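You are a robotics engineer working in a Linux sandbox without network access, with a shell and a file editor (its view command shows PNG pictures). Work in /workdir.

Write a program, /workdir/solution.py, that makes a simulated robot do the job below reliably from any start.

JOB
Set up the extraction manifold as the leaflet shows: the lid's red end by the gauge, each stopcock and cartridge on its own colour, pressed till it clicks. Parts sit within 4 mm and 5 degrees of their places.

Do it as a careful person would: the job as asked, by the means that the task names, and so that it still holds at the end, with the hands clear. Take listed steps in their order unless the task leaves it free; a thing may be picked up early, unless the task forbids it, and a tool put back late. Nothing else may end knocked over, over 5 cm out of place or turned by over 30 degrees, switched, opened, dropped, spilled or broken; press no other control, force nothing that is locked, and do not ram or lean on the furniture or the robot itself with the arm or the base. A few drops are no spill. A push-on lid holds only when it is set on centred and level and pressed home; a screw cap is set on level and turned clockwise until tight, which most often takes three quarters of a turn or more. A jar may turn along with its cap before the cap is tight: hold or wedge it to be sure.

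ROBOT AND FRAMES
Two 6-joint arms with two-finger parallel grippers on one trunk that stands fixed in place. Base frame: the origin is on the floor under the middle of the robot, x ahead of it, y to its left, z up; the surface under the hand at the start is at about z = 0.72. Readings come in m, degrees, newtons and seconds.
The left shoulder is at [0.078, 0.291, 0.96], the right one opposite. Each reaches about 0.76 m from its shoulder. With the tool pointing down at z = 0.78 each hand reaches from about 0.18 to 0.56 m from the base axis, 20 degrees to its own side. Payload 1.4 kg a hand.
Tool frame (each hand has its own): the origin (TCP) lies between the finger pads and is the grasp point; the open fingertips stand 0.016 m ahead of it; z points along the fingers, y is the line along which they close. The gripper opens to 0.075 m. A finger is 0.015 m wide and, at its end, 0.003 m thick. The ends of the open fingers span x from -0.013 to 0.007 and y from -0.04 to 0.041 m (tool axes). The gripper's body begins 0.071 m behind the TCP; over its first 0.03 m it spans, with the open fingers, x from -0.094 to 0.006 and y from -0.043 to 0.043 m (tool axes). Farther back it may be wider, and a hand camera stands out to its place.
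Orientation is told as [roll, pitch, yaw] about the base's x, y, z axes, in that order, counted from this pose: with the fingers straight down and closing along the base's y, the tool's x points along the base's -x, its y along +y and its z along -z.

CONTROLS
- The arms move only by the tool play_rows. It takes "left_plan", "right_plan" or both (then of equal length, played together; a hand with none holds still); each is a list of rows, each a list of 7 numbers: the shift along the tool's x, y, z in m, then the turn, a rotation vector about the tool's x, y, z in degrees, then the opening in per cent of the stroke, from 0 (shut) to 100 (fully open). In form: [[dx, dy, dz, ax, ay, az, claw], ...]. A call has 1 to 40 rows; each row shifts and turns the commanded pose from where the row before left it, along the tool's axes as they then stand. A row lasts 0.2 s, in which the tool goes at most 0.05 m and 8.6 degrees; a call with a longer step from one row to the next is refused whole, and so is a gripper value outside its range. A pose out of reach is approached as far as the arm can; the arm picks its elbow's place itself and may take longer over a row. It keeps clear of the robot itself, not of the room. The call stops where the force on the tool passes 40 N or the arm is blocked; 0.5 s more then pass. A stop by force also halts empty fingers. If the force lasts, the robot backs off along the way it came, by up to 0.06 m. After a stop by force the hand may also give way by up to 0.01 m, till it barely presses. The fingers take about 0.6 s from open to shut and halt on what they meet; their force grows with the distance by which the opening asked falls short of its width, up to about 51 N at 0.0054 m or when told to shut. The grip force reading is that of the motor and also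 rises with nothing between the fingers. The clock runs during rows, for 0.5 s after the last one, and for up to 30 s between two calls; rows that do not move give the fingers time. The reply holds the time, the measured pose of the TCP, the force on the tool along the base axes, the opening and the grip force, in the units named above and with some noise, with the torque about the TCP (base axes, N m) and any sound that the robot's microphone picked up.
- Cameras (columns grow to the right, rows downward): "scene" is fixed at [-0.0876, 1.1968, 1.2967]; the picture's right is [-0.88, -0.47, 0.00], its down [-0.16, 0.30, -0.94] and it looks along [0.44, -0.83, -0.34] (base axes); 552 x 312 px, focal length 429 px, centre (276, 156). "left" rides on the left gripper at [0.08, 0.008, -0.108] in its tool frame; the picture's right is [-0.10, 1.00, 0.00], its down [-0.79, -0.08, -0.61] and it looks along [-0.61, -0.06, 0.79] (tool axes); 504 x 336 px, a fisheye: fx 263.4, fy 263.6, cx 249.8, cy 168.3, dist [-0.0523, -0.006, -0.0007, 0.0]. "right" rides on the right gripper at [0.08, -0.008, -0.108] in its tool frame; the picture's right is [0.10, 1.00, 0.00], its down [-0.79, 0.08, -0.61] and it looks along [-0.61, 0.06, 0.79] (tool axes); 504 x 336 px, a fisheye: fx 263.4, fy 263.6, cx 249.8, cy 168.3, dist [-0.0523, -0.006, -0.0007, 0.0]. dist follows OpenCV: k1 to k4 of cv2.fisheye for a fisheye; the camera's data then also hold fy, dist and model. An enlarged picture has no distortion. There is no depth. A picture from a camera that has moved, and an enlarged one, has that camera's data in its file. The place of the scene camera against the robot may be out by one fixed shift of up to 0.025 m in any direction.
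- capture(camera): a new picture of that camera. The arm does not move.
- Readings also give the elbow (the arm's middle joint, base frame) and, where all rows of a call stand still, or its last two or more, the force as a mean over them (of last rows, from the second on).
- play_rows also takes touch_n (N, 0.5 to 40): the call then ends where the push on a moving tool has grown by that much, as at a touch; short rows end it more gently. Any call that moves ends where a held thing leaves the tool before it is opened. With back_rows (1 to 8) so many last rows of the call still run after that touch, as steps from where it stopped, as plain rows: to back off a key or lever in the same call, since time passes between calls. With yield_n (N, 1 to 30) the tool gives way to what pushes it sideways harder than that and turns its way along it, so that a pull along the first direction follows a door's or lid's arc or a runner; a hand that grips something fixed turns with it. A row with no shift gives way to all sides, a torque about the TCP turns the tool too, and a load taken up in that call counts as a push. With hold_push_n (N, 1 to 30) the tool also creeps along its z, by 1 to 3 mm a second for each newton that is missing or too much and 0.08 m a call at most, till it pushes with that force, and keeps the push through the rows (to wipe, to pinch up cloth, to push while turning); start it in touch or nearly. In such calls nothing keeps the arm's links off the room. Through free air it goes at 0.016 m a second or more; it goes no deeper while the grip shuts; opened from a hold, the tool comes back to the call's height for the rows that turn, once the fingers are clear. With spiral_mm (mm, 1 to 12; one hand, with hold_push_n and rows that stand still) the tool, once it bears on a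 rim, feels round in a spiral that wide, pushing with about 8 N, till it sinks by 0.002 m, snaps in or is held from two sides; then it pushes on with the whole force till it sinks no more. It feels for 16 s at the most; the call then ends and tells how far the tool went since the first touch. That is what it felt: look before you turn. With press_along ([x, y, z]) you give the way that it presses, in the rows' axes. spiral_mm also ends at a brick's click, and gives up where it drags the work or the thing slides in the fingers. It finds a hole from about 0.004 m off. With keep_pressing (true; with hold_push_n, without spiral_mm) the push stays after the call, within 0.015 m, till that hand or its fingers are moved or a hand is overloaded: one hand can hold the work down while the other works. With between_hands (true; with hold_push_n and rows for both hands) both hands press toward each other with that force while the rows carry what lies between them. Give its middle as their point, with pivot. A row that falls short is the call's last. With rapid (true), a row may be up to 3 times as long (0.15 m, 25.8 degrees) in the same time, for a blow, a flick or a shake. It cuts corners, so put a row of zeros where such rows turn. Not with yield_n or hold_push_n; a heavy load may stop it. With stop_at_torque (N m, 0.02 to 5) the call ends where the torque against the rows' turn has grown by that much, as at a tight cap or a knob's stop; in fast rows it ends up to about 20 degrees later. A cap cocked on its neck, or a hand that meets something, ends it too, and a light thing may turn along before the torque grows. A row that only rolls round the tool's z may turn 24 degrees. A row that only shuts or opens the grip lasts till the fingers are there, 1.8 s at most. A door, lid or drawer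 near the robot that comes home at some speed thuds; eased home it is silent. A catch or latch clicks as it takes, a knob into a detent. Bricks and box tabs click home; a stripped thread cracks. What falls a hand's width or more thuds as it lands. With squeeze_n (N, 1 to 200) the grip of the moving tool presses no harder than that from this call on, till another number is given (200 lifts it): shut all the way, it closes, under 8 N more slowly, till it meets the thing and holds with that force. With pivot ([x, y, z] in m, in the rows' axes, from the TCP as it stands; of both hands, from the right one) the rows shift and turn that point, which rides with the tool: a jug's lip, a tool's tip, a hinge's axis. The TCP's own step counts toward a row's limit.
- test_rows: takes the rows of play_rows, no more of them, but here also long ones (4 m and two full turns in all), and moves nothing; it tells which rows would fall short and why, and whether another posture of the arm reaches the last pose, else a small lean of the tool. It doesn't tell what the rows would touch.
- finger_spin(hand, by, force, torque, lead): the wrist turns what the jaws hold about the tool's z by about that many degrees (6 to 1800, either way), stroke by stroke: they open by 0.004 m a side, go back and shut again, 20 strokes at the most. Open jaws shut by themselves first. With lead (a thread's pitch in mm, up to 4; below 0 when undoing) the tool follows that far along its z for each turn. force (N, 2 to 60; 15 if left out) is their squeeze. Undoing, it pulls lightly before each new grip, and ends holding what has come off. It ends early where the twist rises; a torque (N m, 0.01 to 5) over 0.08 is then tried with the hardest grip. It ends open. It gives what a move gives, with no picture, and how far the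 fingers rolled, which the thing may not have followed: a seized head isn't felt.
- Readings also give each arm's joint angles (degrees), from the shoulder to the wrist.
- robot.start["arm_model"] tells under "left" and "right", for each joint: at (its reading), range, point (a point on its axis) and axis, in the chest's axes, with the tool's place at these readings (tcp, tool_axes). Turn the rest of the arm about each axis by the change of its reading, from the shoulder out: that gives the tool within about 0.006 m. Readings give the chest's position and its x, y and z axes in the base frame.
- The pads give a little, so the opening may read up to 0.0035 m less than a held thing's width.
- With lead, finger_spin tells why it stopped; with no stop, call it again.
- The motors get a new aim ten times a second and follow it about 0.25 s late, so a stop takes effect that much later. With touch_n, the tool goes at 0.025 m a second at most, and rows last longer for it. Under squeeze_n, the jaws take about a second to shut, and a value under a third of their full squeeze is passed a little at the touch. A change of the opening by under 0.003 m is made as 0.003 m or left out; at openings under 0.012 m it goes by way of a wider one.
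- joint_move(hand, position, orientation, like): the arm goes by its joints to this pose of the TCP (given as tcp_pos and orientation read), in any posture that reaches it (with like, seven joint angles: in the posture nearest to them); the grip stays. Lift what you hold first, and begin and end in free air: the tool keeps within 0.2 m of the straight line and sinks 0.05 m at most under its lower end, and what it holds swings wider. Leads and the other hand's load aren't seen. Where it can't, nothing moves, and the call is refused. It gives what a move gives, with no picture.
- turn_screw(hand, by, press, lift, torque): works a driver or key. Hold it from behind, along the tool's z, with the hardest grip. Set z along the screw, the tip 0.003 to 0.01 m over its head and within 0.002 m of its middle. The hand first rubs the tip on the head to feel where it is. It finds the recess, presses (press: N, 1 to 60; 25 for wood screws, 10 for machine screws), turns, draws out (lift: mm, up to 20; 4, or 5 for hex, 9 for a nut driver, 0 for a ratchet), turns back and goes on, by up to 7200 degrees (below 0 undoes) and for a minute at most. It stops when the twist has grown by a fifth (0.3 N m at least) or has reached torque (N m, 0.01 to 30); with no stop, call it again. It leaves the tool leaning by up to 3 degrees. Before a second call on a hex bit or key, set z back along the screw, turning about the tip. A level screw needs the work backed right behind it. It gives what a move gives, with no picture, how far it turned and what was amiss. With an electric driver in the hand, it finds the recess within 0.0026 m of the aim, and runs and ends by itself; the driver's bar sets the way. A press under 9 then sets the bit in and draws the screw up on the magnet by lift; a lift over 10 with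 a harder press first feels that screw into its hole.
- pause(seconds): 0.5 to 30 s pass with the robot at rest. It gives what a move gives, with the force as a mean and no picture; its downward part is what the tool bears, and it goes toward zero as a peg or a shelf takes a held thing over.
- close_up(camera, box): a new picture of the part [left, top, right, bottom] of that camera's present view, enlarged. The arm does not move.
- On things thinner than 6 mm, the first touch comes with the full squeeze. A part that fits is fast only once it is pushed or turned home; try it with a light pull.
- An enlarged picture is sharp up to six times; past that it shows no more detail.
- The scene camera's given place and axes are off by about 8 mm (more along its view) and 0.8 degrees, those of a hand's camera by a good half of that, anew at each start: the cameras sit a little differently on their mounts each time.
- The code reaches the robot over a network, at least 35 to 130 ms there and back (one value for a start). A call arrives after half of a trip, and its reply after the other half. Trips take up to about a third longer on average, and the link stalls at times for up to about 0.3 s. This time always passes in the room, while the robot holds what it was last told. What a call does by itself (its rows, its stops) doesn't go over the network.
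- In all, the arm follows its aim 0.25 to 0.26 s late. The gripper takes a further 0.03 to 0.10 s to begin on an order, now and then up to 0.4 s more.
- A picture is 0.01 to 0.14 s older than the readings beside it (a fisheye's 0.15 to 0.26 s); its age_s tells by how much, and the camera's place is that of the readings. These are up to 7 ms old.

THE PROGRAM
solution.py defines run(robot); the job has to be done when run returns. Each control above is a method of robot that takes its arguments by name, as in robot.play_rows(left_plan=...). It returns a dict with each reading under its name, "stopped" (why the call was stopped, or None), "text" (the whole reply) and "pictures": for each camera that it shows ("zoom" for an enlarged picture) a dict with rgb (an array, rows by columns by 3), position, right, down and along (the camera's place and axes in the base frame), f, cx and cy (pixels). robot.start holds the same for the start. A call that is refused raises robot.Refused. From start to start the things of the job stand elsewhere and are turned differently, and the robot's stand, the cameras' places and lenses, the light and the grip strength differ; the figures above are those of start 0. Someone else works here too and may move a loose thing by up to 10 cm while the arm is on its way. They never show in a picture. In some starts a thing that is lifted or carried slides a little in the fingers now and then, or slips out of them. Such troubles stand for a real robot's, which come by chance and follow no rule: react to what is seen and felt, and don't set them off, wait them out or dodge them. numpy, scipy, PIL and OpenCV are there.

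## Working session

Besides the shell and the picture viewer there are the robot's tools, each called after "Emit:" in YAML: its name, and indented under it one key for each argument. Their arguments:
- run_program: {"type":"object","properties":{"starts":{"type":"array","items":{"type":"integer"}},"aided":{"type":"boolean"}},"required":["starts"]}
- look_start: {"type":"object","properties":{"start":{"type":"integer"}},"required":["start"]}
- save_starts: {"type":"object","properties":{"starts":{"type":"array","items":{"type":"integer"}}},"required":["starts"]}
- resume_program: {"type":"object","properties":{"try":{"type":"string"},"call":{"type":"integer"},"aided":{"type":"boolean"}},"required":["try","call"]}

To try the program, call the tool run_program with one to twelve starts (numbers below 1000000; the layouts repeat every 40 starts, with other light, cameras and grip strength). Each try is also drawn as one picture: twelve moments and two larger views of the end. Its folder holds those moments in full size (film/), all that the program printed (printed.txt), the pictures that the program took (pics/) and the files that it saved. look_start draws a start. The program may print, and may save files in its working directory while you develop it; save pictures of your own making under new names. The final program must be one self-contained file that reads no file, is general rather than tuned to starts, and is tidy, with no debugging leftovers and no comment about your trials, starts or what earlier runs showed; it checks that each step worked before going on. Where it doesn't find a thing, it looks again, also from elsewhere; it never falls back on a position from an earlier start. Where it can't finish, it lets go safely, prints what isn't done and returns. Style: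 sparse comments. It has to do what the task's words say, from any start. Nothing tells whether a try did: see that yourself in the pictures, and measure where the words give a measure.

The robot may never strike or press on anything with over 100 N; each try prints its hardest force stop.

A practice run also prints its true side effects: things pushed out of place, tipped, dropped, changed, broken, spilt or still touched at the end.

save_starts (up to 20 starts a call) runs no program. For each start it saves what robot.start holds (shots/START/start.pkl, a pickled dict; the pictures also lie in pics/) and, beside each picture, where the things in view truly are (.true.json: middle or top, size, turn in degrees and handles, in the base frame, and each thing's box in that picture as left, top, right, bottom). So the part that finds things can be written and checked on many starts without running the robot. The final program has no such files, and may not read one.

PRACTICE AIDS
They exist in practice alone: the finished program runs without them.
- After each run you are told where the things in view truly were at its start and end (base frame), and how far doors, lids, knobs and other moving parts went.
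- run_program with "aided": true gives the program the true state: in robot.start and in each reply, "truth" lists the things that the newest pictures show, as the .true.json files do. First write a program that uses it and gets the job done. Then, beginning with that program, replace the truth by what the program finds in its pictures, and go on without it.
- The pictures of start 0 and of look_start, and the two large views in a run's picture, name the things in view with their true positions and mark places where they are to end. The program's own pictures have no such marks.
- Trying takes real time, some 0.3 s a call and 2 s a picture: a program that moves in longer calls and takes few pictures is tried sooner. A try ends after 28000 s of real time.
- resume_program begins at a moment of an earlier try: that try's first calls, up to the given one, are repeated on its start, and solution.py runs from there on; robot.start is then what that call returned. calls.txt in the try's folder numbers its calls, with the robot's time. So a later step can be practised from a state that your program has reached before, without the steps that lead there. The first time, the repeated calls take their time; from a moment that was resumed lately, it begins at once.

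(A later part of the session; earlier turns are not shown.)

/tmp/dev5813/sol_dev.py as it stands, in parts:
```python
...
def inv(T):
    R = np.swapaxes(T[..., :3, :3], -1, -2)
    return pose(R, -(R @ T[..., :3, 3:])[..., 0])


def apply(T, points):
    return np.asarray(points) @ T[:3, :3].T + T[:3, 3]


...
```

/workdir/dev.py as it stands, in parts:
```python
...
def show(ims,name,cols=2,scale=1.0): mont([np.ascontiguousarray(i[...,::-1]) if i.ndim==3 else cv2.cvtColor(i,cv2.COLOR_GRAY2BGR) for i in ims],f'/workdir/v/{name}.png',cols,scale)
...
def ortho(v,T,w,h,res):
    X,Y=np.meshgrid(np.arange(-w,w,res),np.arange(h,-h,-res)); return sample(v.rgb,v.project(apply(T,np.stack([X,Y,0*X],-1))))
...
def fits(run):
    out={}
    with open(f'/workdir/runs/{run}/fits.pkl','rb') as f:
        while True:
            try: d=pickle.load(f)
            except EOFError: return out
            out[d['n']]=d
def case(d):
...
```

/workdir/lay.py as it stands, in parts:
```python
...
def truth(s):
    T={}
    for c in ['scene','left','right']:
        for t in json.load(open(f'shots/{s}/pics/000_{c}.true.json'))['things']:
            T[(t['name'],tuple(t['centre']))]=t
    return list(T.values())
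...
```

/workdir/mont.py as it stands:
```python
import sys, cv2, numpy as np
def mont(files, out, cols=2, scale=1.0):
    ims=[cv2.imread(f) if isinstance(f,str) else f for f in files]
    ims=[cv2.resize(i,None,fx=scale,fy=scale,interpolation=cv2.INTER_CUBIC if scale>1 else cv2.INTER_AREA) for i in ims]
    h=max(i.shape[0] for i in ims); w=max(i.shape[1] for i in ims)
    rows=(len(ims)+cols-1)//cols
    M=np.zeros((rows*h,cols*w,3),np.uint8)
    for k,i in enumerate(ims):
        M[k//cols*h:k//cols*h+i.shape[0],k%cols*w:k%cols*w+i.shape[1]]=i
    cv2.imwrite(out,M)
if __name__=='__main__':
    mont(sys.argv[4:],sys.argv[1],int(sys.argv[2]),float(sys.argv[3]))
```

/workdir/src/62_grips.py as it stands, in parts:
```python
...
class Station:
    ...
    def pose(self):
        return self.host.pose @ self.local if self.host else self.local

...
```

```bash
cd /workdir && cat src/50_find.py; cat dev.py | head -60; ls runs | tail -30
```

```text
# ---------------------------------------------------------------- finding things

BENCH = ((0.2, -0.66), (0.82, 0.76))
CELL = 0.003
LIGHT, SHADE, PIT, HULL, BRIGHT = range(20, 25)


def spots(cue, z, size, xs, ys=(0,), weight=1.0):
    return [((cue, z, size), x, y, weight / len(xs) / len(ys)) for x in xs for y in ys]


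# What gives each big thing away from above: its body (cue, height, weight), and its spots.
SIGNS = {
    "lid": (LIGHT, 15, 1, [s for colour, x in enumerate(row(35)) for s in spots(colour, 32, 15, [x], weight=0.3)]),
    "carrier": (LIGHT, 4, 1, spots(PIT, 67, 14, row(35), weight=2)),
    "vial rack": (SHADE, 30, 1, spots(PIT, 92, 14, row(40), weight=2)),
    "tank": (HULL, 0, 1, spots(PIT, 4, 13, (-104, 104), (-35, 35), 2)),
    "stopcock rack": (SHADE, 18, 1.5, spots(PIT, 18, 7, row(40), weight=4)),
    "cartridge rack": (SHADE, 25, 1, spots(PIT, 30, 13, row(40), weight=2) + spots(BRIGHT, 56, 8, row(40), weight=0.8)),
}


def slid(image, x, y):
    """The map as it is that far off, in millimetres."""
    move = np.array([[1, 0, -x / CELL / 1000], [0, 1, -y / CELL / 1000]])
    return cv2.warpAffine(image, move, image.shape[::-1], flags=cv2.INTER_NEAREST, borderMode=cv2.BORDER_REPLICATE)


class Overhead:
    """Maps of level planes, as the views show them on average."""

    def __init__(self, views, region, floor=TABLE):
        self.views, self.floor, self.planes, self.maps = views, floor, {}, {}
        self.xy = np.stack(np.meshgrid(*(a + CELL * np.arange((b - a) // (4 * CELL) * 4) for a, b in zip(*region))), -1)

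    def plane(self, height):
        if height not in self.planes:
            coarse = cv2.resize(self.xy, None, fx=0.25, fy=0.25)
            P = np.dstack([coarse, np.full(coarse.shape[:2], self.floor + height / 1000)])
            self.planes[height] = []
            for v in self.views:
                away = norm(P - v.eye)
                weight = np.clip(1.3 - away / 0.6, 0, 1) ** 2 * (v.eye[2] - P[..., 2] > 0.35 * away)
                fine = cv2.resize(np.dstack([v.project(P), weight]).astype(np.float32), None, fx=4, fy=4)
                where = v.sees(fine[..., :2]) & (fine[..., 2] > 0)
                if where.any():
                    self.planes[height].append((where, fine[where, 2], hsv_of(sample(v.balanced, fine[where, :2]))))
        return self.planes[height]

    def map(self, cue, height, size=3):
        key = cue, height, size
        if key not in self.maps:
            self.maps[key] = self._map(*key)
        return self.maps[key]

    def _map(self, cue, height, size):
        if cue == PIT:
            light = self.map(LIGHT, height)
            rim = np.min([slid(light, *size * heading(a)[:2]) for a in np.arange(0, 360, 30) * DEG], 0)
            return cv2.dilate(np.clip(rim - self.map(LIGHT, height, size // 2), 0, 0.4), np.ones((2 + size // 10,) * 2))
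        if size > 3:
            return cv2.GaussianBlur(self.map(cue, height), (0, 0), size / 3000 / CELL)
        if cue == HULL:
            return self.map(GLASS, 4) * self.map(GLASS, 110)
        if cue == BRIGHT:
            return np.max([self.map(colour, height) for colour in range(6)], 0)
        if cue == SHADE:
            return np.clip(-self.map(LIGHT, height), 0, 0.4)
        total, weights = np.zeros((2,) + self.xy.shape[:2], np.float32)
        for where, weight, hsv in self.plane(height):
            total[where] += weight * (np.minimum(hsv[:, 2] * (1 - hsv[:, 1] / 2), 1.5) - 1 if cue == LIGHT else likeness(cue, hsv))
            weights[where] += weight
        return total / (weights + 0.03)

    def peaks(self, score, least):
        tops = (score == cv2.dilate(score, np.ones((7, 7)))) & (score > least)
        return [(s, *xy) for s, xy in zip(score[tops], self.xy[tops])]

    def search(self, kind, count, others):
        """The likeliest places and turns of a big thing, clear of the others."""
        free, found = (self.xy[..., 0] > 0.255).astype(np.float32), []
        cue, height, weight, marks = SIGNS[kind]
        length, width = 1000 * EXTENT[kind][:2]
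        body, along = self.map(cue, height, 10), row(length / 6)
        for other in others:
            local = abs((self.xy - other.pose[:2, 3]) @ other.pose[:2, :2])
            free[(local < np.array(EXTENT[other.kind][:2]) / 2 + 0.008).all(-1)] = 0
        for yaw in np.arange(0, 360 if kind == "lid" else 180, 2) * DEG:
            R = turn(2, yaw)[:2, :2]

            def mean(image, xs, ys):
                return sum(slid(image, *R @ (x, y)) for x in xs for y in ys) / len(xs) / len(ys)

            sides = np.maximum(*(mean(body, along, [s * (width / 2 + 12)]) for s in (1, -1)))
            ends = mean(body, (-length / 2 - 12, length / 2 + 12), [0])
            score = weight * (mean(body, along, (12 - width / 2, width / 2 - 12)) - 0.7 * sides - 0.3 * ends)
            score += sum(share * mean(self.map(*key), [x], [y]) for key, x, y, share in marks)
            score *= mean(free, (-80, 0, 80), [0]) > 0.99
            found += [(*peak, yaw) for peak in self.peaks(score, max(0.6 * score.max(), 0.05))]
        kept = []
        for _, x, y, yaw in sorted(found, reverse=True):
            if len(kept) < count and all(math.hypot(x - a, y - b) > 0.02 or abs(wrap(2 * (yaw - c))) > 0.5 for a, b, c in kept):
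                kept.append((x, y, yaw))
        return [flat(x, y, self.floor, yaw) for x, y, yaw in kept]


def best_views(thing, views, count):
    """The views that show the thing largest and from above."""
    def worth(v):
        points = apply(thing.pose, np.array(list(product((-0.5, 0, 0.5), [0], (0, 1)))) * EXTENT[thing.kind])
        away = v.eye - thing.centre
        return v.sees(v.project(points)).mean() ** 2 * min(v.lens.f[0], 600) / norm(away) * max(unit(away)[2], 0) ** 0.5
    return [v for w, v in sorted(((worth(v), v) for v in views), key=lambda pair: pair[0])[-count:] if w > 50]


def best_fit(guesses, views, others, prior, reach, count=4):
    return best([fit([g], prior(g), best_views(g, views, count), others, reach) for g in guesses])


def on_bench(thing):
    return spread_matrix((0.02, 0.02, 0.003), (0.002, 0.002, 0.2))


def upright(thing):
    return spread_matrix((0.003, 0.003, 0.001), (0.03, 0.03, 1))


def lying(thing):
    return spread_matrix((0.001, 0.01, 0.01), (0.3, 0.01, 0.6), frame_along(thing.axis, EZ))


def find_big(kind, overhead, others):
    guesses = [Thing(kind, place) for place in overhead.search(kind, 5 if "rack" in kind else 2, others)]
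    found = best_fit(guesses, overhead.views, others, on_bench, 0.008, 6)
    if found and kind == "tank":
        def gauge_light(tank):
            gauge = apply(tank.pose, GAUGE / 1000)
            return np.mean([sample(v.balanced, v.project(gauge)).mean() for v in overhead.views if v.sees(v.project(gauge))] + [1])
        tank = min(found.thing, replace(found.thing, pose=found.thing.pose @ flat(0, 0, 0, math.pi)), key=gauge_light)
        found = best_fit([tank], overhead.views, others, on_bench, 0.004, 8)
    return found


def laid(kind, colour, x, y, yaw, roll, floor):
    """A part on its side, with the middle of its colour at x and y."""
    middle, height, slope = LYING[kind]
    R = turn(2, yaw) @ turn(1, math.pi / 2 - slope) @ turn(2, roll + math.pi)
    return Thing(kind, pose(R, (x, y, floor + height) - R[:, 2] * middle), colour)


def find_lying(kinds, colour, overhead, others):
    """Fits of parts to the patches of this colour that no known thing accounts for."""
    patches = overhead.map(AMBER if colour == UNKNOWN else colour, 9)
    found = []
    for _, x, y in sorted(overhead.peaks(cv2.GaussianBlur(patches, (0, 0), 2), 0.3), reverse=True)[:4]:
        near = (norm(overhead.xy - (x, y)) < 0.024) * np.maximum(patches - 0.25, 0)
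        points, weights = overhead.xy[near > 0], near[near > 0]
        x, y = np.average(points, 0, weights)
        long = np.linalg.eigh(np.cov(points.T, aweights=weights, ddof=0))[1][:, 1]
        guesses = [laid(kind, colour, x, y, math.atan2(long[1], long[0]) + flip, roll, overhead.floor) for kind in kinds
                   for flip in (0, math.pi) for roll in ((0.5, 2.6) if kind == "stopcock" else (0,))]
        found.append(best_fit(guesses, overhead.views, others, lying, 0.005, 3))
    return found


def find_standing(kind, colour, overhead, rack, others):
    patches = overhead.map(colour, round(1000 * (SEAT[kind] + LYING[kind][0])) + 4, 6)
    shown = {x: patches.flat[norm(overhead.xy - rack.at(x=x)[:2]).argmin()] for x in row(0.04)}
    guesses = [Thing(kind, rack.pose @ flat(x, 0, SEAT[kind], yaw), colour, rack, SUNK[kind]) for x in shown if shown[x] > 0.25
               for yaw in ((0, math.pi) if kind == "stopcock" else (0,))]
    return [best_fit(guesses, overhead.views, others, upright, 0.003)] if guesses else []
import sys,glob,pickle,types,time,json
import numpy as np
np.set_printoptions(precision=3,suppress=True,linewidth=200)
def load(files=None):
    src=''.join(open(f).read()+'\n\n' for f in files or sorted(glob.glob('/workdir/src/[0-9]*.py')))
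    import os; d=f'/tmp/dev{os.getpid()}'; os.makedirs(d,exist_ok=True); open(d+'/sol_dev.py','w').write(src)
    sys.path.insert(0,d); import sol_dev; return sol_dev
S=load(); globals().update({k:v for k,v in vars(S).items() if not k.startswith('__')})
from mont import mont
def survey(s,run='009'):
    log,start=pickle.load(open(f'/workdir/runs/{run}_start{s}/survey.pkl','rb'))
    robot=types.SimpleNamespace(start=start)
    A={sd:Arm(robot,sd) for sd in SIDES}
    V=[View(start['pictures'][sd],A[sd]) for sd in SIDES]
    for l in log:
        a=A[l['side']]; a.motor,a.way,a.gap=l['motor'],l['way'],l['gap']; V.append(View(l['pic'],a))
    return A,V
def show(ims,name,cols=2,scale=1.0): mont([np.ascontiguousarray(i[...,::-1]) if i.ndim==3 else cv2.cvtColor(i,cv2.COLOR_GRAY2BGR) for i in ims],f'/workdir/v/{name}.png',cols,scale)
def calibrated(s,run='009',extra=None):
    A,V=survey(s,run)
    Z=[]
    if extra:
        for l in pickle.load(open(f'/workdir/runs/{extra}_start{s}/log.pkl','rb')):
            a=A[l['side']]; a.read(l['r']); a.way=np.sign(l['qc']-a.motor)*0.7
            Z+=[View(z,a) for z in l['zooms']]; 
            V.append(View(l['pic'],a)); V[-1].zooms=Z[len(Z)-len(l['zooms']):]
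    pts=calibrate(list(A.values()),V)
    for v in V:
        for z in getattr(v,'zooms',[]): z.place(v.q-v.motor-v.arm.wind(v.motor,v.way))
    for a in A.values(): a.cast=bench_cast([v for v in V if v.arm is a])
    return (A,V,pts,Z) if extra else (A,V,pts)
def draw(view,things,others=(),scale=1,crop=None,reach=.002):
    im=cv2.resize(view.rgb,None,fx=scale,fy=scale,interpolation=cv2.INTER_CUBIC); allp=[]
    m=cv2.resize(view.mask,None,fx=scale,fy=scale,interpolation=cv2.INTER_NEAREST); cv2.drawContours(im,cv2.findContours(m,1,1)[0],-1,(0,120,255),1)
    for o in outlines_of(list(things),view,list(others),reach):
        allp.append(o.pixels)
        for p,s in zip(o.pixels,o.scores()):
            cv2.circle(im,np.round(((p+.5)*scale-.5)*8).astype(int),6,(0,255,255) if s>.3 else (255,0,255),-1,cv2.LINE_AA,3)
    if crop:
        if not allp: return None
        p=np.concatenate(allp)*scale; c=(p.min(0)+p.max(0))/2
        im=cv2.getRectSubPix(im,(crop,crop),tuple(np.round(c)))
    return im
def ortho(v,T,w,h,res):
    X,Y=np.meshgrid(np.arange(-w,w,res),np.arange(h,-h,-res)); return sample(v.rgb,v.project(apply(T,np.stack([X,Y,0*X],-1))))
def bench(s,fresh=False):
    import os
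    f=f'/workdir/cache/bench{s}.pkl'; os.makedirs('/workdir/cache',exist_ok=True)
    A,V=survey(s); B=Bench.__new__(Bench); B.robot=None; B.arms=list(A.values()); B.things=[]; B.posts=[]; B.arms[0].other,B.arms[1].other=B.arms[::-1]
    if fresh or not os.path.exists(f):
        B.interpret(V); pickle.dump((B.things,B.posts,[(a.offset,a.mount,a.base,a.cast) for a in B.arms]),open(f,'wb'))
    B.things,B.posts,ar=pickle.load(open(f,'rb'))
    for a,x in zip(B.arms,ar): a.offset,a.mount,a.base,a.cast=x
    for v in V: v.place()
    B.views=V
    return B
def fits(run):
    out={}
    with open(f'/workdir/runs/{run}/fits.pkl','rb') as f:
        while True:
009_start7
009_start8
009_start9
010_start0
010_start2
010_start6
010_start7
011_start0
011_start10
011_start2
011_start7
012_start0
012_start10
012_start3
012_start4
012_start7
013_start0
013_start10
013_start2
013_start3
013_start6
013_start7
014_start0
014_start1
014_start2
014_start3
014_start4
014_start6
014_start7
014_start8
```

```bash
cd /workdir && for s in 0 2 3 7 10 6; do echo "--- $s"; grep -E "SEATED (lid|carrier)|sight tank" runs/013_start$s/log.txt | cut -c1-120 | head -12; done; grep -E "tilting" runs/013_start0/log.txt runs/013_start7/log.txt | cut -c1-150 | head -12
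```

```text
--- 0
[81] fit4 sight tank q0.53 0.47/121 0.91/27 [-1.6   0.16 -3.35] [-0.12 -0.24  0.34]
[85] fit5 sight tank q0.50 0.43/123 0.88/31 [0.49 0.25 0.74] [ 0.07 -0.07 -0.41]
[97] fit6 sight tank q0.45 0.42/250 0.57/78 [-1.45 -0.67  2.17] [-1.05  0.68  0.72]
[97] SEATED carrier [0.74 1.69 1.44] [ 1.06 -0.67 -0.74]
[243] fit26 sight tank q0.41 0.43/163 [-1.74 -0.24 -3.23] [-0.05  0.25  0.1 ]
[263] fit27 sight tank q0.35 0.36/163 [ 0.06  0.72 -1.06] [ 0.08 -0.04  0.14]
[263] SEATED lid [ 0.78 -0.63  5.42] [ 0.94 -0.97 -0.9 ]
--- 2
[78] fit4 sight tank q0.55 0.53/103 0.62/68 [ 0.34 -0.78  2.97] [-0.94 -0.12  0.14]
[94] fit5 sight tank q0.52 0.44/196 0.76/78 [ 1.09  0.76 -1.27] [ 0.68 -0.01 -0.36]
[94] SEATED carrier [-0.7  -0.63 -2.62] [ 0.36 -0.03  0.74]
[223] fit23 sight tank q0.57 0.68/58 0.48/45 [-1.08 -6.41  0.95] [-0.02 -0.55 -0.71]
[239] fit24 sight tank q0.55 0.68/57 0.44/47 [-1.61 -0.16  0.15] [ 0.08 -0.21 -0.  ]
[254] fit25 sight tank q0.56 0.69/57 0.44/45 [ 0.21 -1.36  0.8 ] [ 0.06 -0.06 -0.26]
[286] fit26 sight tank q0.35 0.37/162 [3.46 6.65 2.89] [-0.01  0.57  2.34]
[302] fit27 sight tank q0.47 0.48/225 [-1.28  0.8  -1.22] [-0.1   0.31 -0.61]
[302] SEATED lid [-0.83 -0.06 -2.2 ] [-0.51 -0.32 -0.42]
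--- 3
[82] fit4 sight tank q0.63 0.66/137 0.59/24 [-3.5   0.9  -2.25] [-0.19  0.64  0.38]
[97] fit5 sight tank q0.50 0.45/211 0.64/79 [4.68 2.77 0.06] [-0.53 -0.4   0.56]
[97] SEATED carrier [-1.65 -1.8   0.65] [ 0.94 -0.26 -0.29]
[241] fit24 sight tank q0.46 0.48/119 [ 0.48 -0.92 -1.81] [-0.12 -0.21 -0.78]
[258] fit25 sight tank q0.51 0.54/99 [-0.11  2.73 -4.08] [0.09 0.18 0.49]
[258] SEATED lid [-0.74  2.76  5.34] [-0.84  0.33 -0.39]
--- 7
[79] fit4 sight tank q0.46 0.46/151 0.51/60 [-0.19 -0.79  2.64] [-0.89  0.03  0.66]
[85] fit5 sight tank q0.48 0.42/171 0.87/31 [-0.14  1.11 -0.56] [-0.06 -0.12 -0.89]
[98] fit6 sight tank q0.43 0.35/267 0.68/82 [-2.17  0.29 -0.26] [-0.23  0.27  0.6 ]
[98] SEATED carrier [ 2.31  1.45 -0.15] [ 1.18 -0.17  0.21]
[260] fit26 sight tank q0.45 0.47/153 [-1.4   0.11 -2.14] [-0.62  0.23 -0.45]
[276] fit27 sight tank q0.36 0.38/166 0.00/4 [0.22 0.38 1.11] [-0.44  0.04  0.12]
[276] SEATED lid [-0.34 -0.77  3.33] [ 1.85 -0.19 -0.11]
[293] fit31 sight tank q0.40 0.41/133 [-0.53 -0.34 -0.41] [-0.08 -0.09  0.24]
[311] fit32 sight tank q0.38 0.40/166 0.00/5 [-1.23 -0.35 -0.51] [-0.44  0.12 -0.32]
[311] SEATED lid [ 0.59 -0.67  3.46] [ 1.87 -0.06 -0.08]
[326] fit36 sight tank q0.16 0.23/13 [1.34 3.2  0.17] [ 0.11  0.04 -0.77]
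[343] fit37 sight tank q0.24 0.29/51 0.00/6 [0.7  0.12 0.94] [0.02 0.1  0.6 ]
--- 10
[93] fit6 sight tank q0.64 0.70/113 0.27/10 [-0.8  -2.84  2.2 ] [-0.93  0.22  0.81]
[108] fit7 sight tank q0.51 0.55/211 0.42/73 [-1.08  1.02  2.01] [0.14 0.54 0.11]
[108] SEATED carrier [-0.69 -5.87 -4.76] [ 0.87 -0.16 -0.28]
[246] fit26 sight tank q0.56 0.59/111 [-0.73 -0.74  0.86] [-0.1  -0.07 -0.25]
[264] fit27 sight tank q0.49 0.52/139 0.11/4 [-0.27 -0.54 -0.69] [-0.32  0.13  1.89]
[264] SEATED lid [ 1.26 -0.32  0.62] [-1.18  0.34 -1.72]
--- 6
[128] fit9 sight tank q0.65 0.68/112 0.68/13 [ 3.93 -0.69 -0.77] [ 0.08  0.03 -0.24]
[141] fit10 sight tank q0.63 0.63/96 0.86/11 [-6.12 -1.35 -0.18] [-0.22  0.56  0.73]
[143] fit11 sight tank q0.66 0.75/88 0.00/7 [-0.88 -1.31  1.79] [ 0.74  0.3  -0.57]
[150] fit12 sight tank q0.65 0.69/114 0.61/30 [2.46 1.39 1.06] [-0.28  0.55 -0.37]
[152] fit13 sight tank q0.69 0.72/95 [-2.13 -0.04 -0.46] [-0.06  0.45  0.57]
[158] fit14 sight tank q0.70 0.72/116 0.73/25 [1.86 0.62 1.18] [-0.22  0.18 -0.67]
[164] fit15 sight tank q0.70 0.74/93 [-0.01  0.34 -0.45] [-0.17  0.42  0.46]
[173] fit16 sight tank q0.72 0.72/112 1.00/10 [-0.15 -0.22  0.7 ] [-0.04  0.17 -0.03]
[175] fit17 sight tank q0.66 0.72/105 0.56/27 [-4.06  1.49 -2.8 ] [0.61 0.02 0.17]
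[182] fit18 sight tank q0.75 0.77/101 0.85/25 [ 5.37 -0.17 -2.79] [-0.6  -0.02 -0.38]
[186] fit19 sight tank q0.71 0.75/91 [-1.04 -1.23 -0.05] [ 0.17 -0.12  0.05]
[191] fit20 sight tank q0.72 0.72/112 0.80/32 [-0.17 -0.41  0.91] [0.07 0.4  0.06]
runs/013_start0/log.txt:[251] tilting -1 1 [ 6.42  1.04 12.98] [-4.3  -2.78  0.07]
runs/013_start0/log.txt:[253] tilting -1 1 [-3.56  1.13 10.94] [-4.71 -1.71 -0.42]
runs/013_start0/log.txt:[255] tilting -1 1 [-2.24  2.36  3.49] [ 1.03 -0.18 -0.53]
runs/013_start0/log.txt:[256] tilting -1 1 [-2.63 -0.41  2.94] [ 1.02  0.31 -0.83]
runs/013_start7/log.txt:[266] tilting -1 1 [ 5.09  1.48 12.6 ] [-4.24 -2.16  0.06]
runs/013_start7/log.txt:[268] tilting -1 1 [-2.58  1.32 11.11] [-4.55 -1.56 -0.01]
runs/013_start7/log.txt:[269] tilting -1 1 [-1.89  2.25  3.99] [ 0.63 -0.1  -0.08]
runs/013_start7/log.txt:[271] tilting -1 1 [-0.76 -0.08  3.17] [ 0.4  -0.25 -0.18]
runs/013_start7/log.txt:[301] tilting 1 1 [-3.86  1.61 10.96] [-3.86  1.9  -0.16]
runs/013_start7/log.txt:[302] tilting 1 1 [ 1.35  1.37 10.05] [-4.08  1.1  -0.22]
runs/013_start7/log.txt:[304] tilting 1 1 [2.02 1.66 4.21] [ 0.18 -0.2  -0.32]
runs/013_start7/log.txt:[305] tilting 1 1 [ 0.51 -1.19  3.36] [ 0.17 -0.27 -0.55]
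```

```bash
cd /workdir && cat lay.py plan.py | head -60; cat > t61.py <<'E'
from mock import *
from lay import truth
for s in range(20):
    t=truth(s)
    if s==0: print(list(t))
    break
E
python3 t61.py
```

```text
import json,glob,pickle,numpy as np
def truth(s):
    T={}
    for c in ['scene','left','right']:
        for t in json.load(open(f'shots/{s}/pics/000_{c}.true.json'))['things']:
            T[(t['name'],tuple(t['centre']))]=t
    return list(T.values())
if __name__=='__main__':
  for s in range(20):
    d=pickle.load(open(f'shots/{s}/start.pkl','rb'))
    T=truth(s)
    print(s,len(T),'L',d['left_tcp_pos'],'R',d['right_tcp_pos'],'cam',d['pictures']['scene']['position'], d['chest position'])
    v=[t for t in T if 'vial' in t['name'] and 'coll' in t['name']]
    o='   '
    for t in T:
        if t in v: continue
        n=t['name'].split(); n=n[1] if n[1] in('tank','carrier','lid') else n[0][0]+n[1][0].upper()
        o+=f"{n}({t['centre'][0]:.2f},{t['centre'][1]:.2f},{t['centre'][2]:.3f};{t['yaw']:.0f},{t['tilt']}) "
    print(o); print('    vials',v[0]['centre'],v[-1]['centre'])
from mock import *
COL=[(0,0,220),(0,130,255),(0,200,220),(0,160,0),(220,80,0),(160,0,140)]
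def top(J,label='',k=800,extra=None):
    im=np.full((int(.62*k),int(1.3*k),3),245,np.uint8); P=lambda p:(int((.7-p[1])*k),int((.8-p[0])*k))
    for x in np.arange(.2,.8,.1): cv2.line(im,P((x,.7)),P((x,-.6)),(215,215,215))
    for y in np.arange(-.6,.7,.1): cv2.line(im,P((.18,y)),P((.8,y)),(215,215,215))
    for p in J.posts: cv2.circle(im,P(p.pose[0,:3,3]),int(.024*k),(190,190,255),1)
    for t in sorted(J.things,key=lambda t:t.centre[2]):
        c=COL[t.colour] if t.colour>=0 else (60,60,60)
        if t.kind in LYING and t.upright: cv2.circle(im,P(t.centre),int(EXTENT[t.kind][0]/2*k),c,-1); continue
        h=cv2.convexHull(np.array([P(p) for p in t.corners]))
        cv2.polylines(im,[h],True,c,1+(t.kind=='tank'),cv2.LINE_AA)
        if t.kind in LYING: cv2.circle(im,P(t.at(EXTENT[t.kind][2])),3,c,-1)
    cv2.putText(im,label,(5,20),0,.6,(0,0,0)); return im
if __name__=='__main__':
    mont([top(job_for(int(s)),s,600) for s in sys.argv[1:]],'/workdir/v/a.png',2,1)
[{'name': 'vacuum tank', 'centre': [0.518, 0.132, 0.779], 'size': [0.264, 0.122, 0.118], 'yaw': 0.0, 'tilt': 0, 'foot_top_z': [0.72, 0.838], 'box': [356, 134, 448, 250]}, {'name': 'vial carrier', 'centre': [0.533, 0.354, 0.753], 'size': [0.228, 0.084, 0.067], 'yaw': -98.0, 'tilt': 0, 'foot_top_z': [0.72, 0.787], 'handles': [[0.533, 0.354, 0.781]], 'box': [405, 171, 479, 230]}, {'name': 'collection vial', 'centre': [0.32, 0.447, 0.773], 'size': [0.016, 0.016, 0.092], 'yaw': -79.0, 'tilt': 0, 'foot_top_z': [0.727, 0.819], 'box': [502, 130, 521, 154]}, {'name': 'collection vial', 'centre': [0.328, 0.408, 0.773], 'size': [0.016, 0.016, 0.092], 'yaw': -79.0, 'tilt': 0, 'foot_top_z': [0.727, 0.819], 'box': [494, 129, 515, 155]}, {'name': 'collection vial', 'centre': [0.335, 0.369, 0.773], 'size': [0.016, 0.016,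 0.092], 'yaw': -79.0, 'tilt': 0, 'foot_top_z': [0.727, 0.819], 'box': [486, 129, 507, 156]}, {'name': 'collection vial', 'centre': [0.343, 0.329, 0.773], 'size': [0.016, 0.016, 0.092], 'yaw': -79.0, 'tilt': 0, 'foot_top_z': [0.727, 0.819], 'box': [476, 129, 499, 156]}, {'name': 'collection vial', 'centre': [0.351, 0.29, 0.773], 'size': [0.016, 0.016, 0.092], 'yaw': -79.0, 'tilt': 0, 'foot_top_z': [0.727, 0.819], 'box': [465, 128, 490, 157]}, {'name': 'collection vial', 'centre': [0.358, 0.251, 0.773], 'size': [0.016, 0.016, 0.092], 'yaw': -79.0, 'tilt': 0, 'foot_top_z': [0.727, 0.819], 'box': [454, 129, 478, 158]}, {'name': 'manifold lid', 'centre': [0.638, -0.128, 0.736], 'size': [0.244, 0.1, 0.032], 'yaw': 140.0, 'tilt': 0, 'foot_top_z': [0.72, 0.752], 'handles': [[0.638, -0.128, 0.744]], 'box': [188, 175, 306, 252]}, {'name': 'red stopcock', 'centre': [0.407, -0.112, 0.728], 'size': [0.013, 0.018, 0.041], 'yaw': -39.0, 'tilt': 90, 'foot_top_z': [0.717, 0.738], 'box': [254, 111, 276, 131]}, {'name': 'orange stopcock', 'centre': [0.329, 0.094, 0.728], 'size': [0.013, 0.018, 0.041], 'yaw': -88.0, 'tilt': 90, 'foot_top_z': [0.717, 0.738], 'box': [387, 81, 405, 108]}, {'name': 'yellow stopcock', 'centre': [0.386, -0.321, 0.728], 'size': [0.013, 0.018, 0.041], 'yaw': 159.0, 'tilt': 90, 'foot_top_z': [0.717, 0.738], 'box': [119, 87, 146, 109]}, {'name': 'green stopcock', 'centre': [0.365, -0.105, 0.749], 'size': [0.013, 0.018, 0.041], 'yaw': -90.0, 'tilt': 0, 'foot_top_z': [0.729, 0.77], 'box': [269, 92, 280, 114]}, {'name': 'blue stopcock', 'centre': [0.302, -0.007, 0.728], 'size': [0.013, 0.018, 0.041], 'yaw': 24.0, 'tilt': 90, 'foot_top_z': [0.717, 0.738], 'box': [332, 56, 361, 75]}, {'name': 'purple stopcock', 'centre': [0.413, -0.228, 0.728], 'size': [0.013, 0.018, 0.041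], 'yaw': -49.0, 'tilt': 90, 'foot_top_z': [0.717, 0.738], 'box': [178, 107, 199, 130]}, {'name': 'red cartridge', 'centre': [0.468, -0.028, 0.763], 'size': [0.021, 0.021, 0.073], 'yaw': -89.0, 'tilt': 0, 'foot_top_z': [0.727, 0.8], 'box': [308, 162, 317, 191]}]
```

```bash
cd /workdir && python3 plan.py 1 8 9 6 && python3 mont.py v/b.png 2 1 runs/013_start0/f027_sight0.jpg runs/013_start3/f025_sight0.jpg runs/013_start7/f027_sight0.jpg runs/013_start10/f027_sight0.jpg; python3 - <<'E'
from lay import *
for s in range(20):
    o=f"{s}: "
    for t in truth(s):
        n=t['name'].split()[-1]
        if n in('tank','carrier','lid'): o+=f"{n}({t['centre'][0]:.2f},{t['centre'][1]:.2f};{t['yaw']:.0f}) "
    print(o)
E
```

```text
0: tank(0.52,0.13;0) carrier(0.53,0.35;-98) lid(0.64,-0.13;140) 
1: tank(0.47,0.19;-180) carrier(0.55,0.50;106) lid(0.68,-0.01;-91) 
2: tank(0.43,0.16;175) carrier(0.54,0.44;88) lid(0.64,-0.18;-168) 
3: tank(0.44,0.24;162) carrier(0.54,0.52;-90) lid(0.65,-0.07;-8) 
4: tank(0.47,0.15;177) carrier(0.55,0.47;-104) lid(0.66,-0.15;4) 
5: tank(0.47,0.17;-10) carrier(0.60,0.51;-78) lid(0.62,-0.19;-71) 
6: tank(0.56,0.09;91) carrier(0.59,0.40;97) lid(0.66,-0.21;-99) 
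7: tank(0.45,0.20;1) carrier(0.56,0.43;-96) lid(0.65,-0.13;-155) 
8: tank(0.60,-0.05;94) carrier(0.56,0.32;16) lid(0.70,-0.39;-85) 
9: tank(0.51,-0.06;-90) carrier(0.56,0.21;-81) lid(0.68,-0.38;90) 
10: tank(0.45,0.25;-173) carrier(0.54,0.53;-89) lid(0.62,-0.10;-53) 
11: tank(0.48,0.17;180) carrier(0.59,0.51;78) lid(0.63,-0.10;-111) 
12: tank(0.49,0.11;-91) carrier(0.48,0.43;128) lid(0.58,-0.22;-119) 
13: tank(0.59,0.03;-110) carrier(0.51,0.36;-109) lid(0.67,-0.31;-99) 
14: tank(0.59,0.12;-91) carrier(0.53,0.40;-96) lid(0.74,-0.22;-114) 
15: tank(0.47,0.19;166) carrier(0.58,0.47;-81) lid(0.65,-0.12;-97) 
16: tank(0.47,0.28;176) carrier(0.59,0.56;-96) lid(0.67,-0.01;-81) 
17: tank(0.53,0.08;-82) carrier(0.51,0.38;-112) lid(0.59,-0.23;-89) 
18: tank(0.45,0.26;13) carrier(0.56,0.58;-80) lid(0.69,-0.02;-116) 
19: tank(0.56,0.14;76) carrier(0.54,0.43;87) lid(0.59,-0.19;-86) 
```

View /workdir/v/a.png

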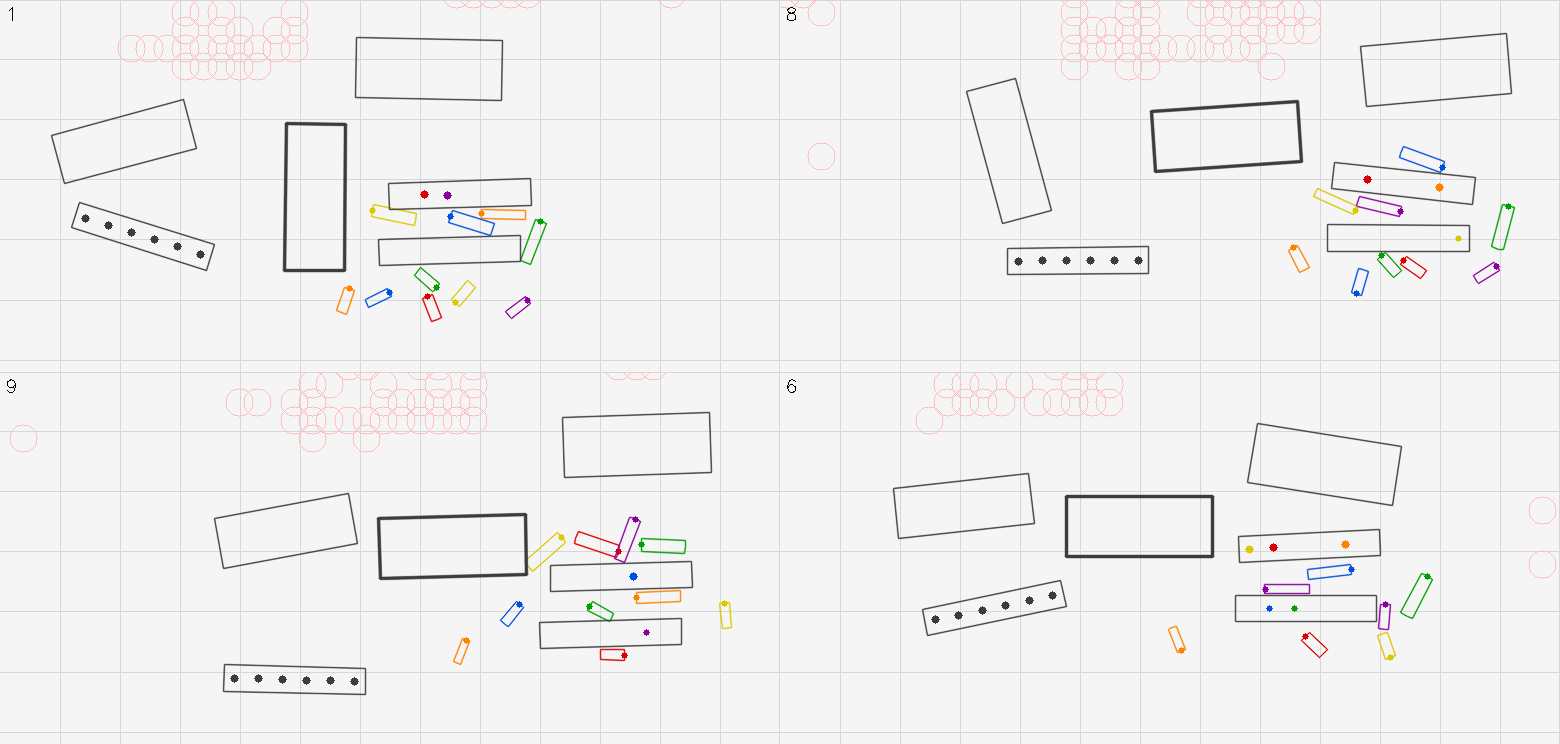

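View /workdir/v/b.png

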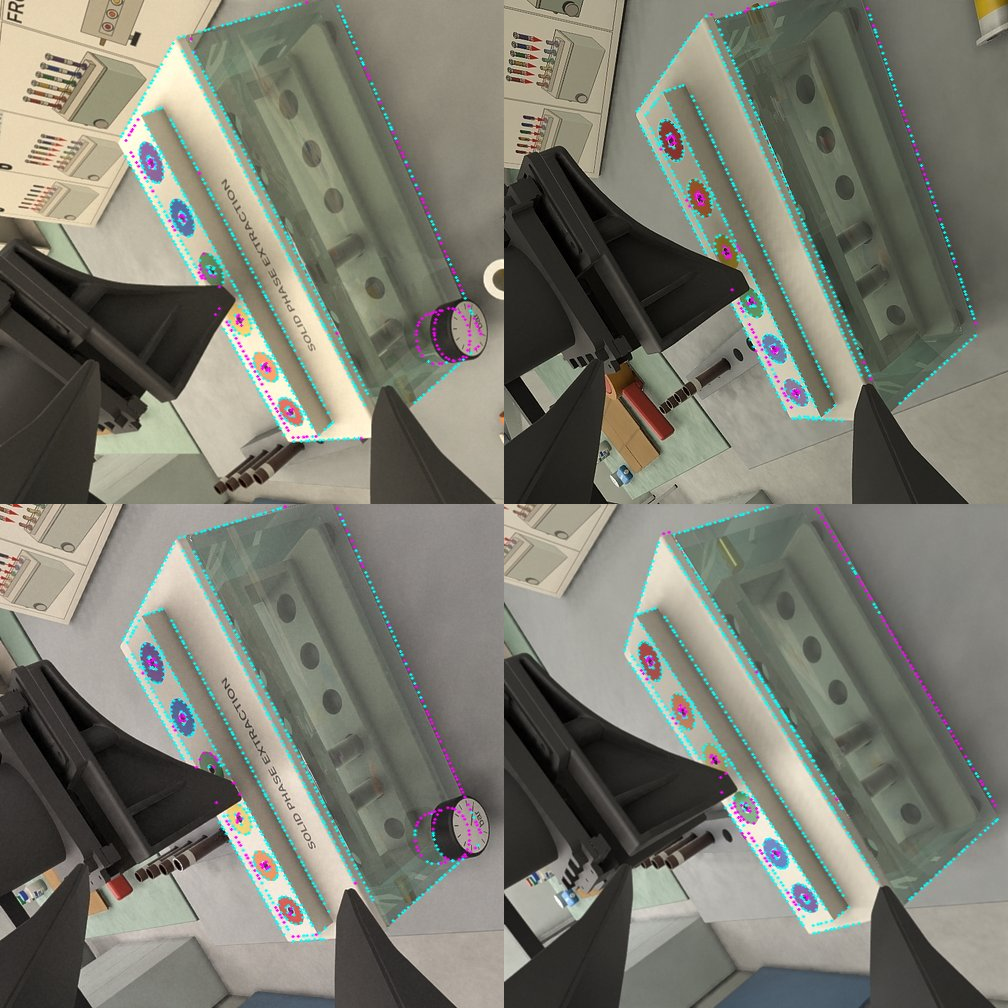

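```bash
cd /workdir && grep -hE "lowered|SEATED (vial|.*stopcock)" runs/013_start{0,2,3,7,10}/log.txt | cut -c1-90 | awk '{printf "%s | ", $0} END {print ""}' | sed 's/  */ /g' | cut -c1-3500; sed -n 60,90p dev.py; grep -n "def stub" -A6 src/35_shapes.py; grep -n "def likeness" -B22 -A22 src/3*.py | cut -d- -f3- | cut -c1-170
```

```text
[93] lowered [ 0.37 -0.99 0.91] | [138] lowered [-1.5 0.44 1.05] | [144] SEATED vial [0.06 1.5 1.61] [1.02 0. 0.28] | [179] lowered [-1.36 0.41 1.59] | [184] SEATED vial [0.49 1.59 0.65] [ 1.66 -0.01 -0.1 ] | [211] lowered [ 0.52 -0.93 -0.25] | [258] lowered [-2.49 -0.39 2.99] | [321] SEATED yellow stopcock [ 7.18 -2.54 0.66] [-0.49 -0.64 -0.44] | [389] SEATED green stopcock [-0.34 -0.02 0.15] [-0.05 0.22 1.38] | [90] lowered [ 0.24 2.24 -2.49] | [126] lowered [-2.16 0.43 -0.65] | [131] SEATED vial [0.59 1.3 0.99] [ 1.72 -0.42 0.7 ] | [165] lowered [-1.46 0.89 2.06] | [170] SEATED vial [-0.23 0.87 0.87] [0.98 0.33 0.34] | [191] lowered [-1.54 -1.55 -1.82] | [298] lowered [-1.34 0. -3.74] | [376] SEATED yellow stopcock [ 0.1 -0.33 0.2 ] [-0.54 -0.28 0.16] | [92] lowered [0.24 2.09 1.27] | [138] lowered [-1.69 1.26 2.43] | [143] SEATED vial [-1.54 1.64 1.69] [0.64 1.07 0.45] | [175] lowered [0.24 0.9 2.6 ] | [180] SEATED vial [-0.94 0.06 1.56] [0.11 0.99 0.35] | [209] lowered [-0.09 -0.59 0.71] | [254] lowered [-0.24 0.04 2.33] | [94] lowered [-1.23 1.7 -2.19] | [144] lowered [ 0.02 -0.04 1.85] | [149] SEATED vial [-2.37 1.19 1.37] [ 1.54 1.46 -0.04] | [191] lowered [-1.3 0.03 2.16] | [196] SEATED vial [-0.37 2.14 1.13] [ 1.32 0.64 -0.1 ] | [226] lowered [-1.16 5.36 5.43] | [272] lowered [-0.85 -0.32 2.99] | [307] lowered [ 0.67 -0.17 2.18] | [339] lowered [-1.83 -2.81 2.35] | [442] lowered [ 20.85 59.68 -14.87] | [592] lowered [-4.82 -1.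 2.73] | [103] lowered [0.65 7.31 4.97] | [143] lowered [-1.24 1.77 1.25] | [148] SEATED vial [-0.1 -0.33 1.06] [-0.07 0.45 0.41] | [176] lowered [-1.1 -0.3 1.43] | [180] SEATED vial [-0.57 0.39 0.64] [ 1.28 0.87 -0.05] | [215] lowered [ 2.22 -0.08 6.14] | [260] lowered [ 0.45 -1.96 -0.64] | [356] lowered [-2.02 -9.4 2.24] | [493] lowered [-1.68 5.86 -3.65] | 
        while True:
            try: d=pickle.load(f)
            except EOFError: return out
            out[d['n']]=d
def case(d):
    V=[]
    for w in d['views']:
        v=View.__new__(View); v.rgb=cv2.imdecode(w['png'],1); v.lens=Lens.__new__(Lens); v.lens.__dict__.update(w['lens'])
        a=v.arm=Arm.__new__(Arm); a.__dict__.update({k:w[k] for k in('side','mount','cast','base','offset')})
        v.__dict__.update({k:w[k] for k in('motor','way','gap','q','pose')}); v.other_arm=w.get('other_arm',(np.zeros((0,3)),np.zeros(0))); V.append(v)
    mk=lambda t:Thing(**{k:x for k,x in t.items() if k in Thing.__dataclass_fields__})
    th=d['thing']
    return ([mk(t) for t in th] if isinstance(th,list) else mk(th)),V,[mk(t) for t in d['others']]
108:def stub(paint, radius, length, axis, centre):
109-    """A round solid that lies along x (0) or y (1)."""
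110-    return solid(paint, pose(turn(1 - axis, math.pi / 2), np.array(centre) / 1000), (radius, radius, length / 2), True)
111-
112-
113-class Shape:
114-    """Solids, with points along their edges half a millimetre apart."""
# ------------------------------------------------------------------- shapes

COLOURS = ["red", "orange", "yellow", "green", "blue", "purple"]
WHITE, GREY, DARK, AMBER, GLASS, BRASS, GLOSS, OWN = range(6, 14)
UNKNOWN = -1

# Each paint's hue and its width, least and most saturation, least and most brightness.
PAINTS = np.array([
    (1.5, 9, 0.3, 9, 0.3, 9), (21.5, 9, 0.33, 9, 0.45, 9), (47, 11, 0.3, 9, 0.4, 9),
    (135, 18, 0.29, 9, 0.2, 9), (224, 18, 0.25, 9, 0.2, 9), (270.5, 18, 0.2, 9, 0.2, 9),
    (0, 999, -9, 0.2, 0.55, 9), (0, 999, -9, 0.16, 0.25, 1.3), (0, 999, -9, 9, -9, 0.8),
    (0, 999, -9, 9, -9, 0.8), (145, 45, 0.06, 0.32, 0.3, 1.5), (55, 25, 0.25, 9, 0.3, 9),
    (0, 999, -9, 9, -9, 9), (0, 999, -9, 9, -9, 9)], np.float32)


def hsv_of(rgb):
    return cv2.cvtColor(np.asarray(rgb, np.float32).reshape(-1, 1, 3), cv2.COLOR_RGB2HSV).reshape(rgb.shape)


src/35_shapes.py:20:def likeness(paint, hsv):
    """From 0 to 1: how well these colours suit the paint."""
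    hue, width, least, most, dimmest, brightest = np.moveaxis(PAINTS[paint], -1, 0)
    h, s, v = np.moveaxis(hsv, -1, 0)
    margin = np.minimum((width - abs((h - hue + 180) % 360 - 180)) / (0.6 * width), (most - s) / 0.08)
    margin = np.minimum(margin, (s - least) / (0.4 * abs(least)))
    return np.clip(0.5 + np.minimum(margin, np.minimum(v - dimmest, brightest - v) / 0.16), 0, 1)


@dataclass
class Solids:
    """Boxes (size: half lengths) and round solids (size: lower radius, upper radius, half height)."""
    pose: np.ndarray
    size: np.ndarray
    round: np.ndarray
    paint: np.ndarray
    mark: np.ndarray

    @staticmethod
    def join(groups):
        return Solids(*(np.concatenate(column) for column in zip(*(astuple(g) for g in groups))))

    def __getitem__(self, which):
```

```bash
cd /workdir && cat > t62.py <<'E'
from dev import *
ims=[]
for run,ns in (('013_start0',(27,26,6)),('013_start7',(27,26,6)),('013_start2',(27,23)),('013_start6',(9,12))):
    F=fits(run)
    for n in ns:
        d=F[n]; _,V,_=case(d); tank=[t for t in d['found'] if t['kind']=='tank'][0]['pose']
        for v in V:
            e=apply(inv(tank),v.eye)
            if e[1]<-.12:
                T=tank@pose(np.array([[1,0,0],[0,0,-1],[0,1,0.]]),(-.09,-.072,.05))
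                im=ortho(v,T,.04,.04,.00025).astype(np.uint8).copy()
                for k in range(0,320,40): im[k,::4]=im[::4,k]=(255,0,0)
                cv2.putText(im,f"{run[-1]} {n} {(e*100).round()}",(3,15),0,.45,(255,255,0)); ims.append(im)
show(ims[:8],'a',4)
E
python3 t62.py
```

```text
(no output)
```

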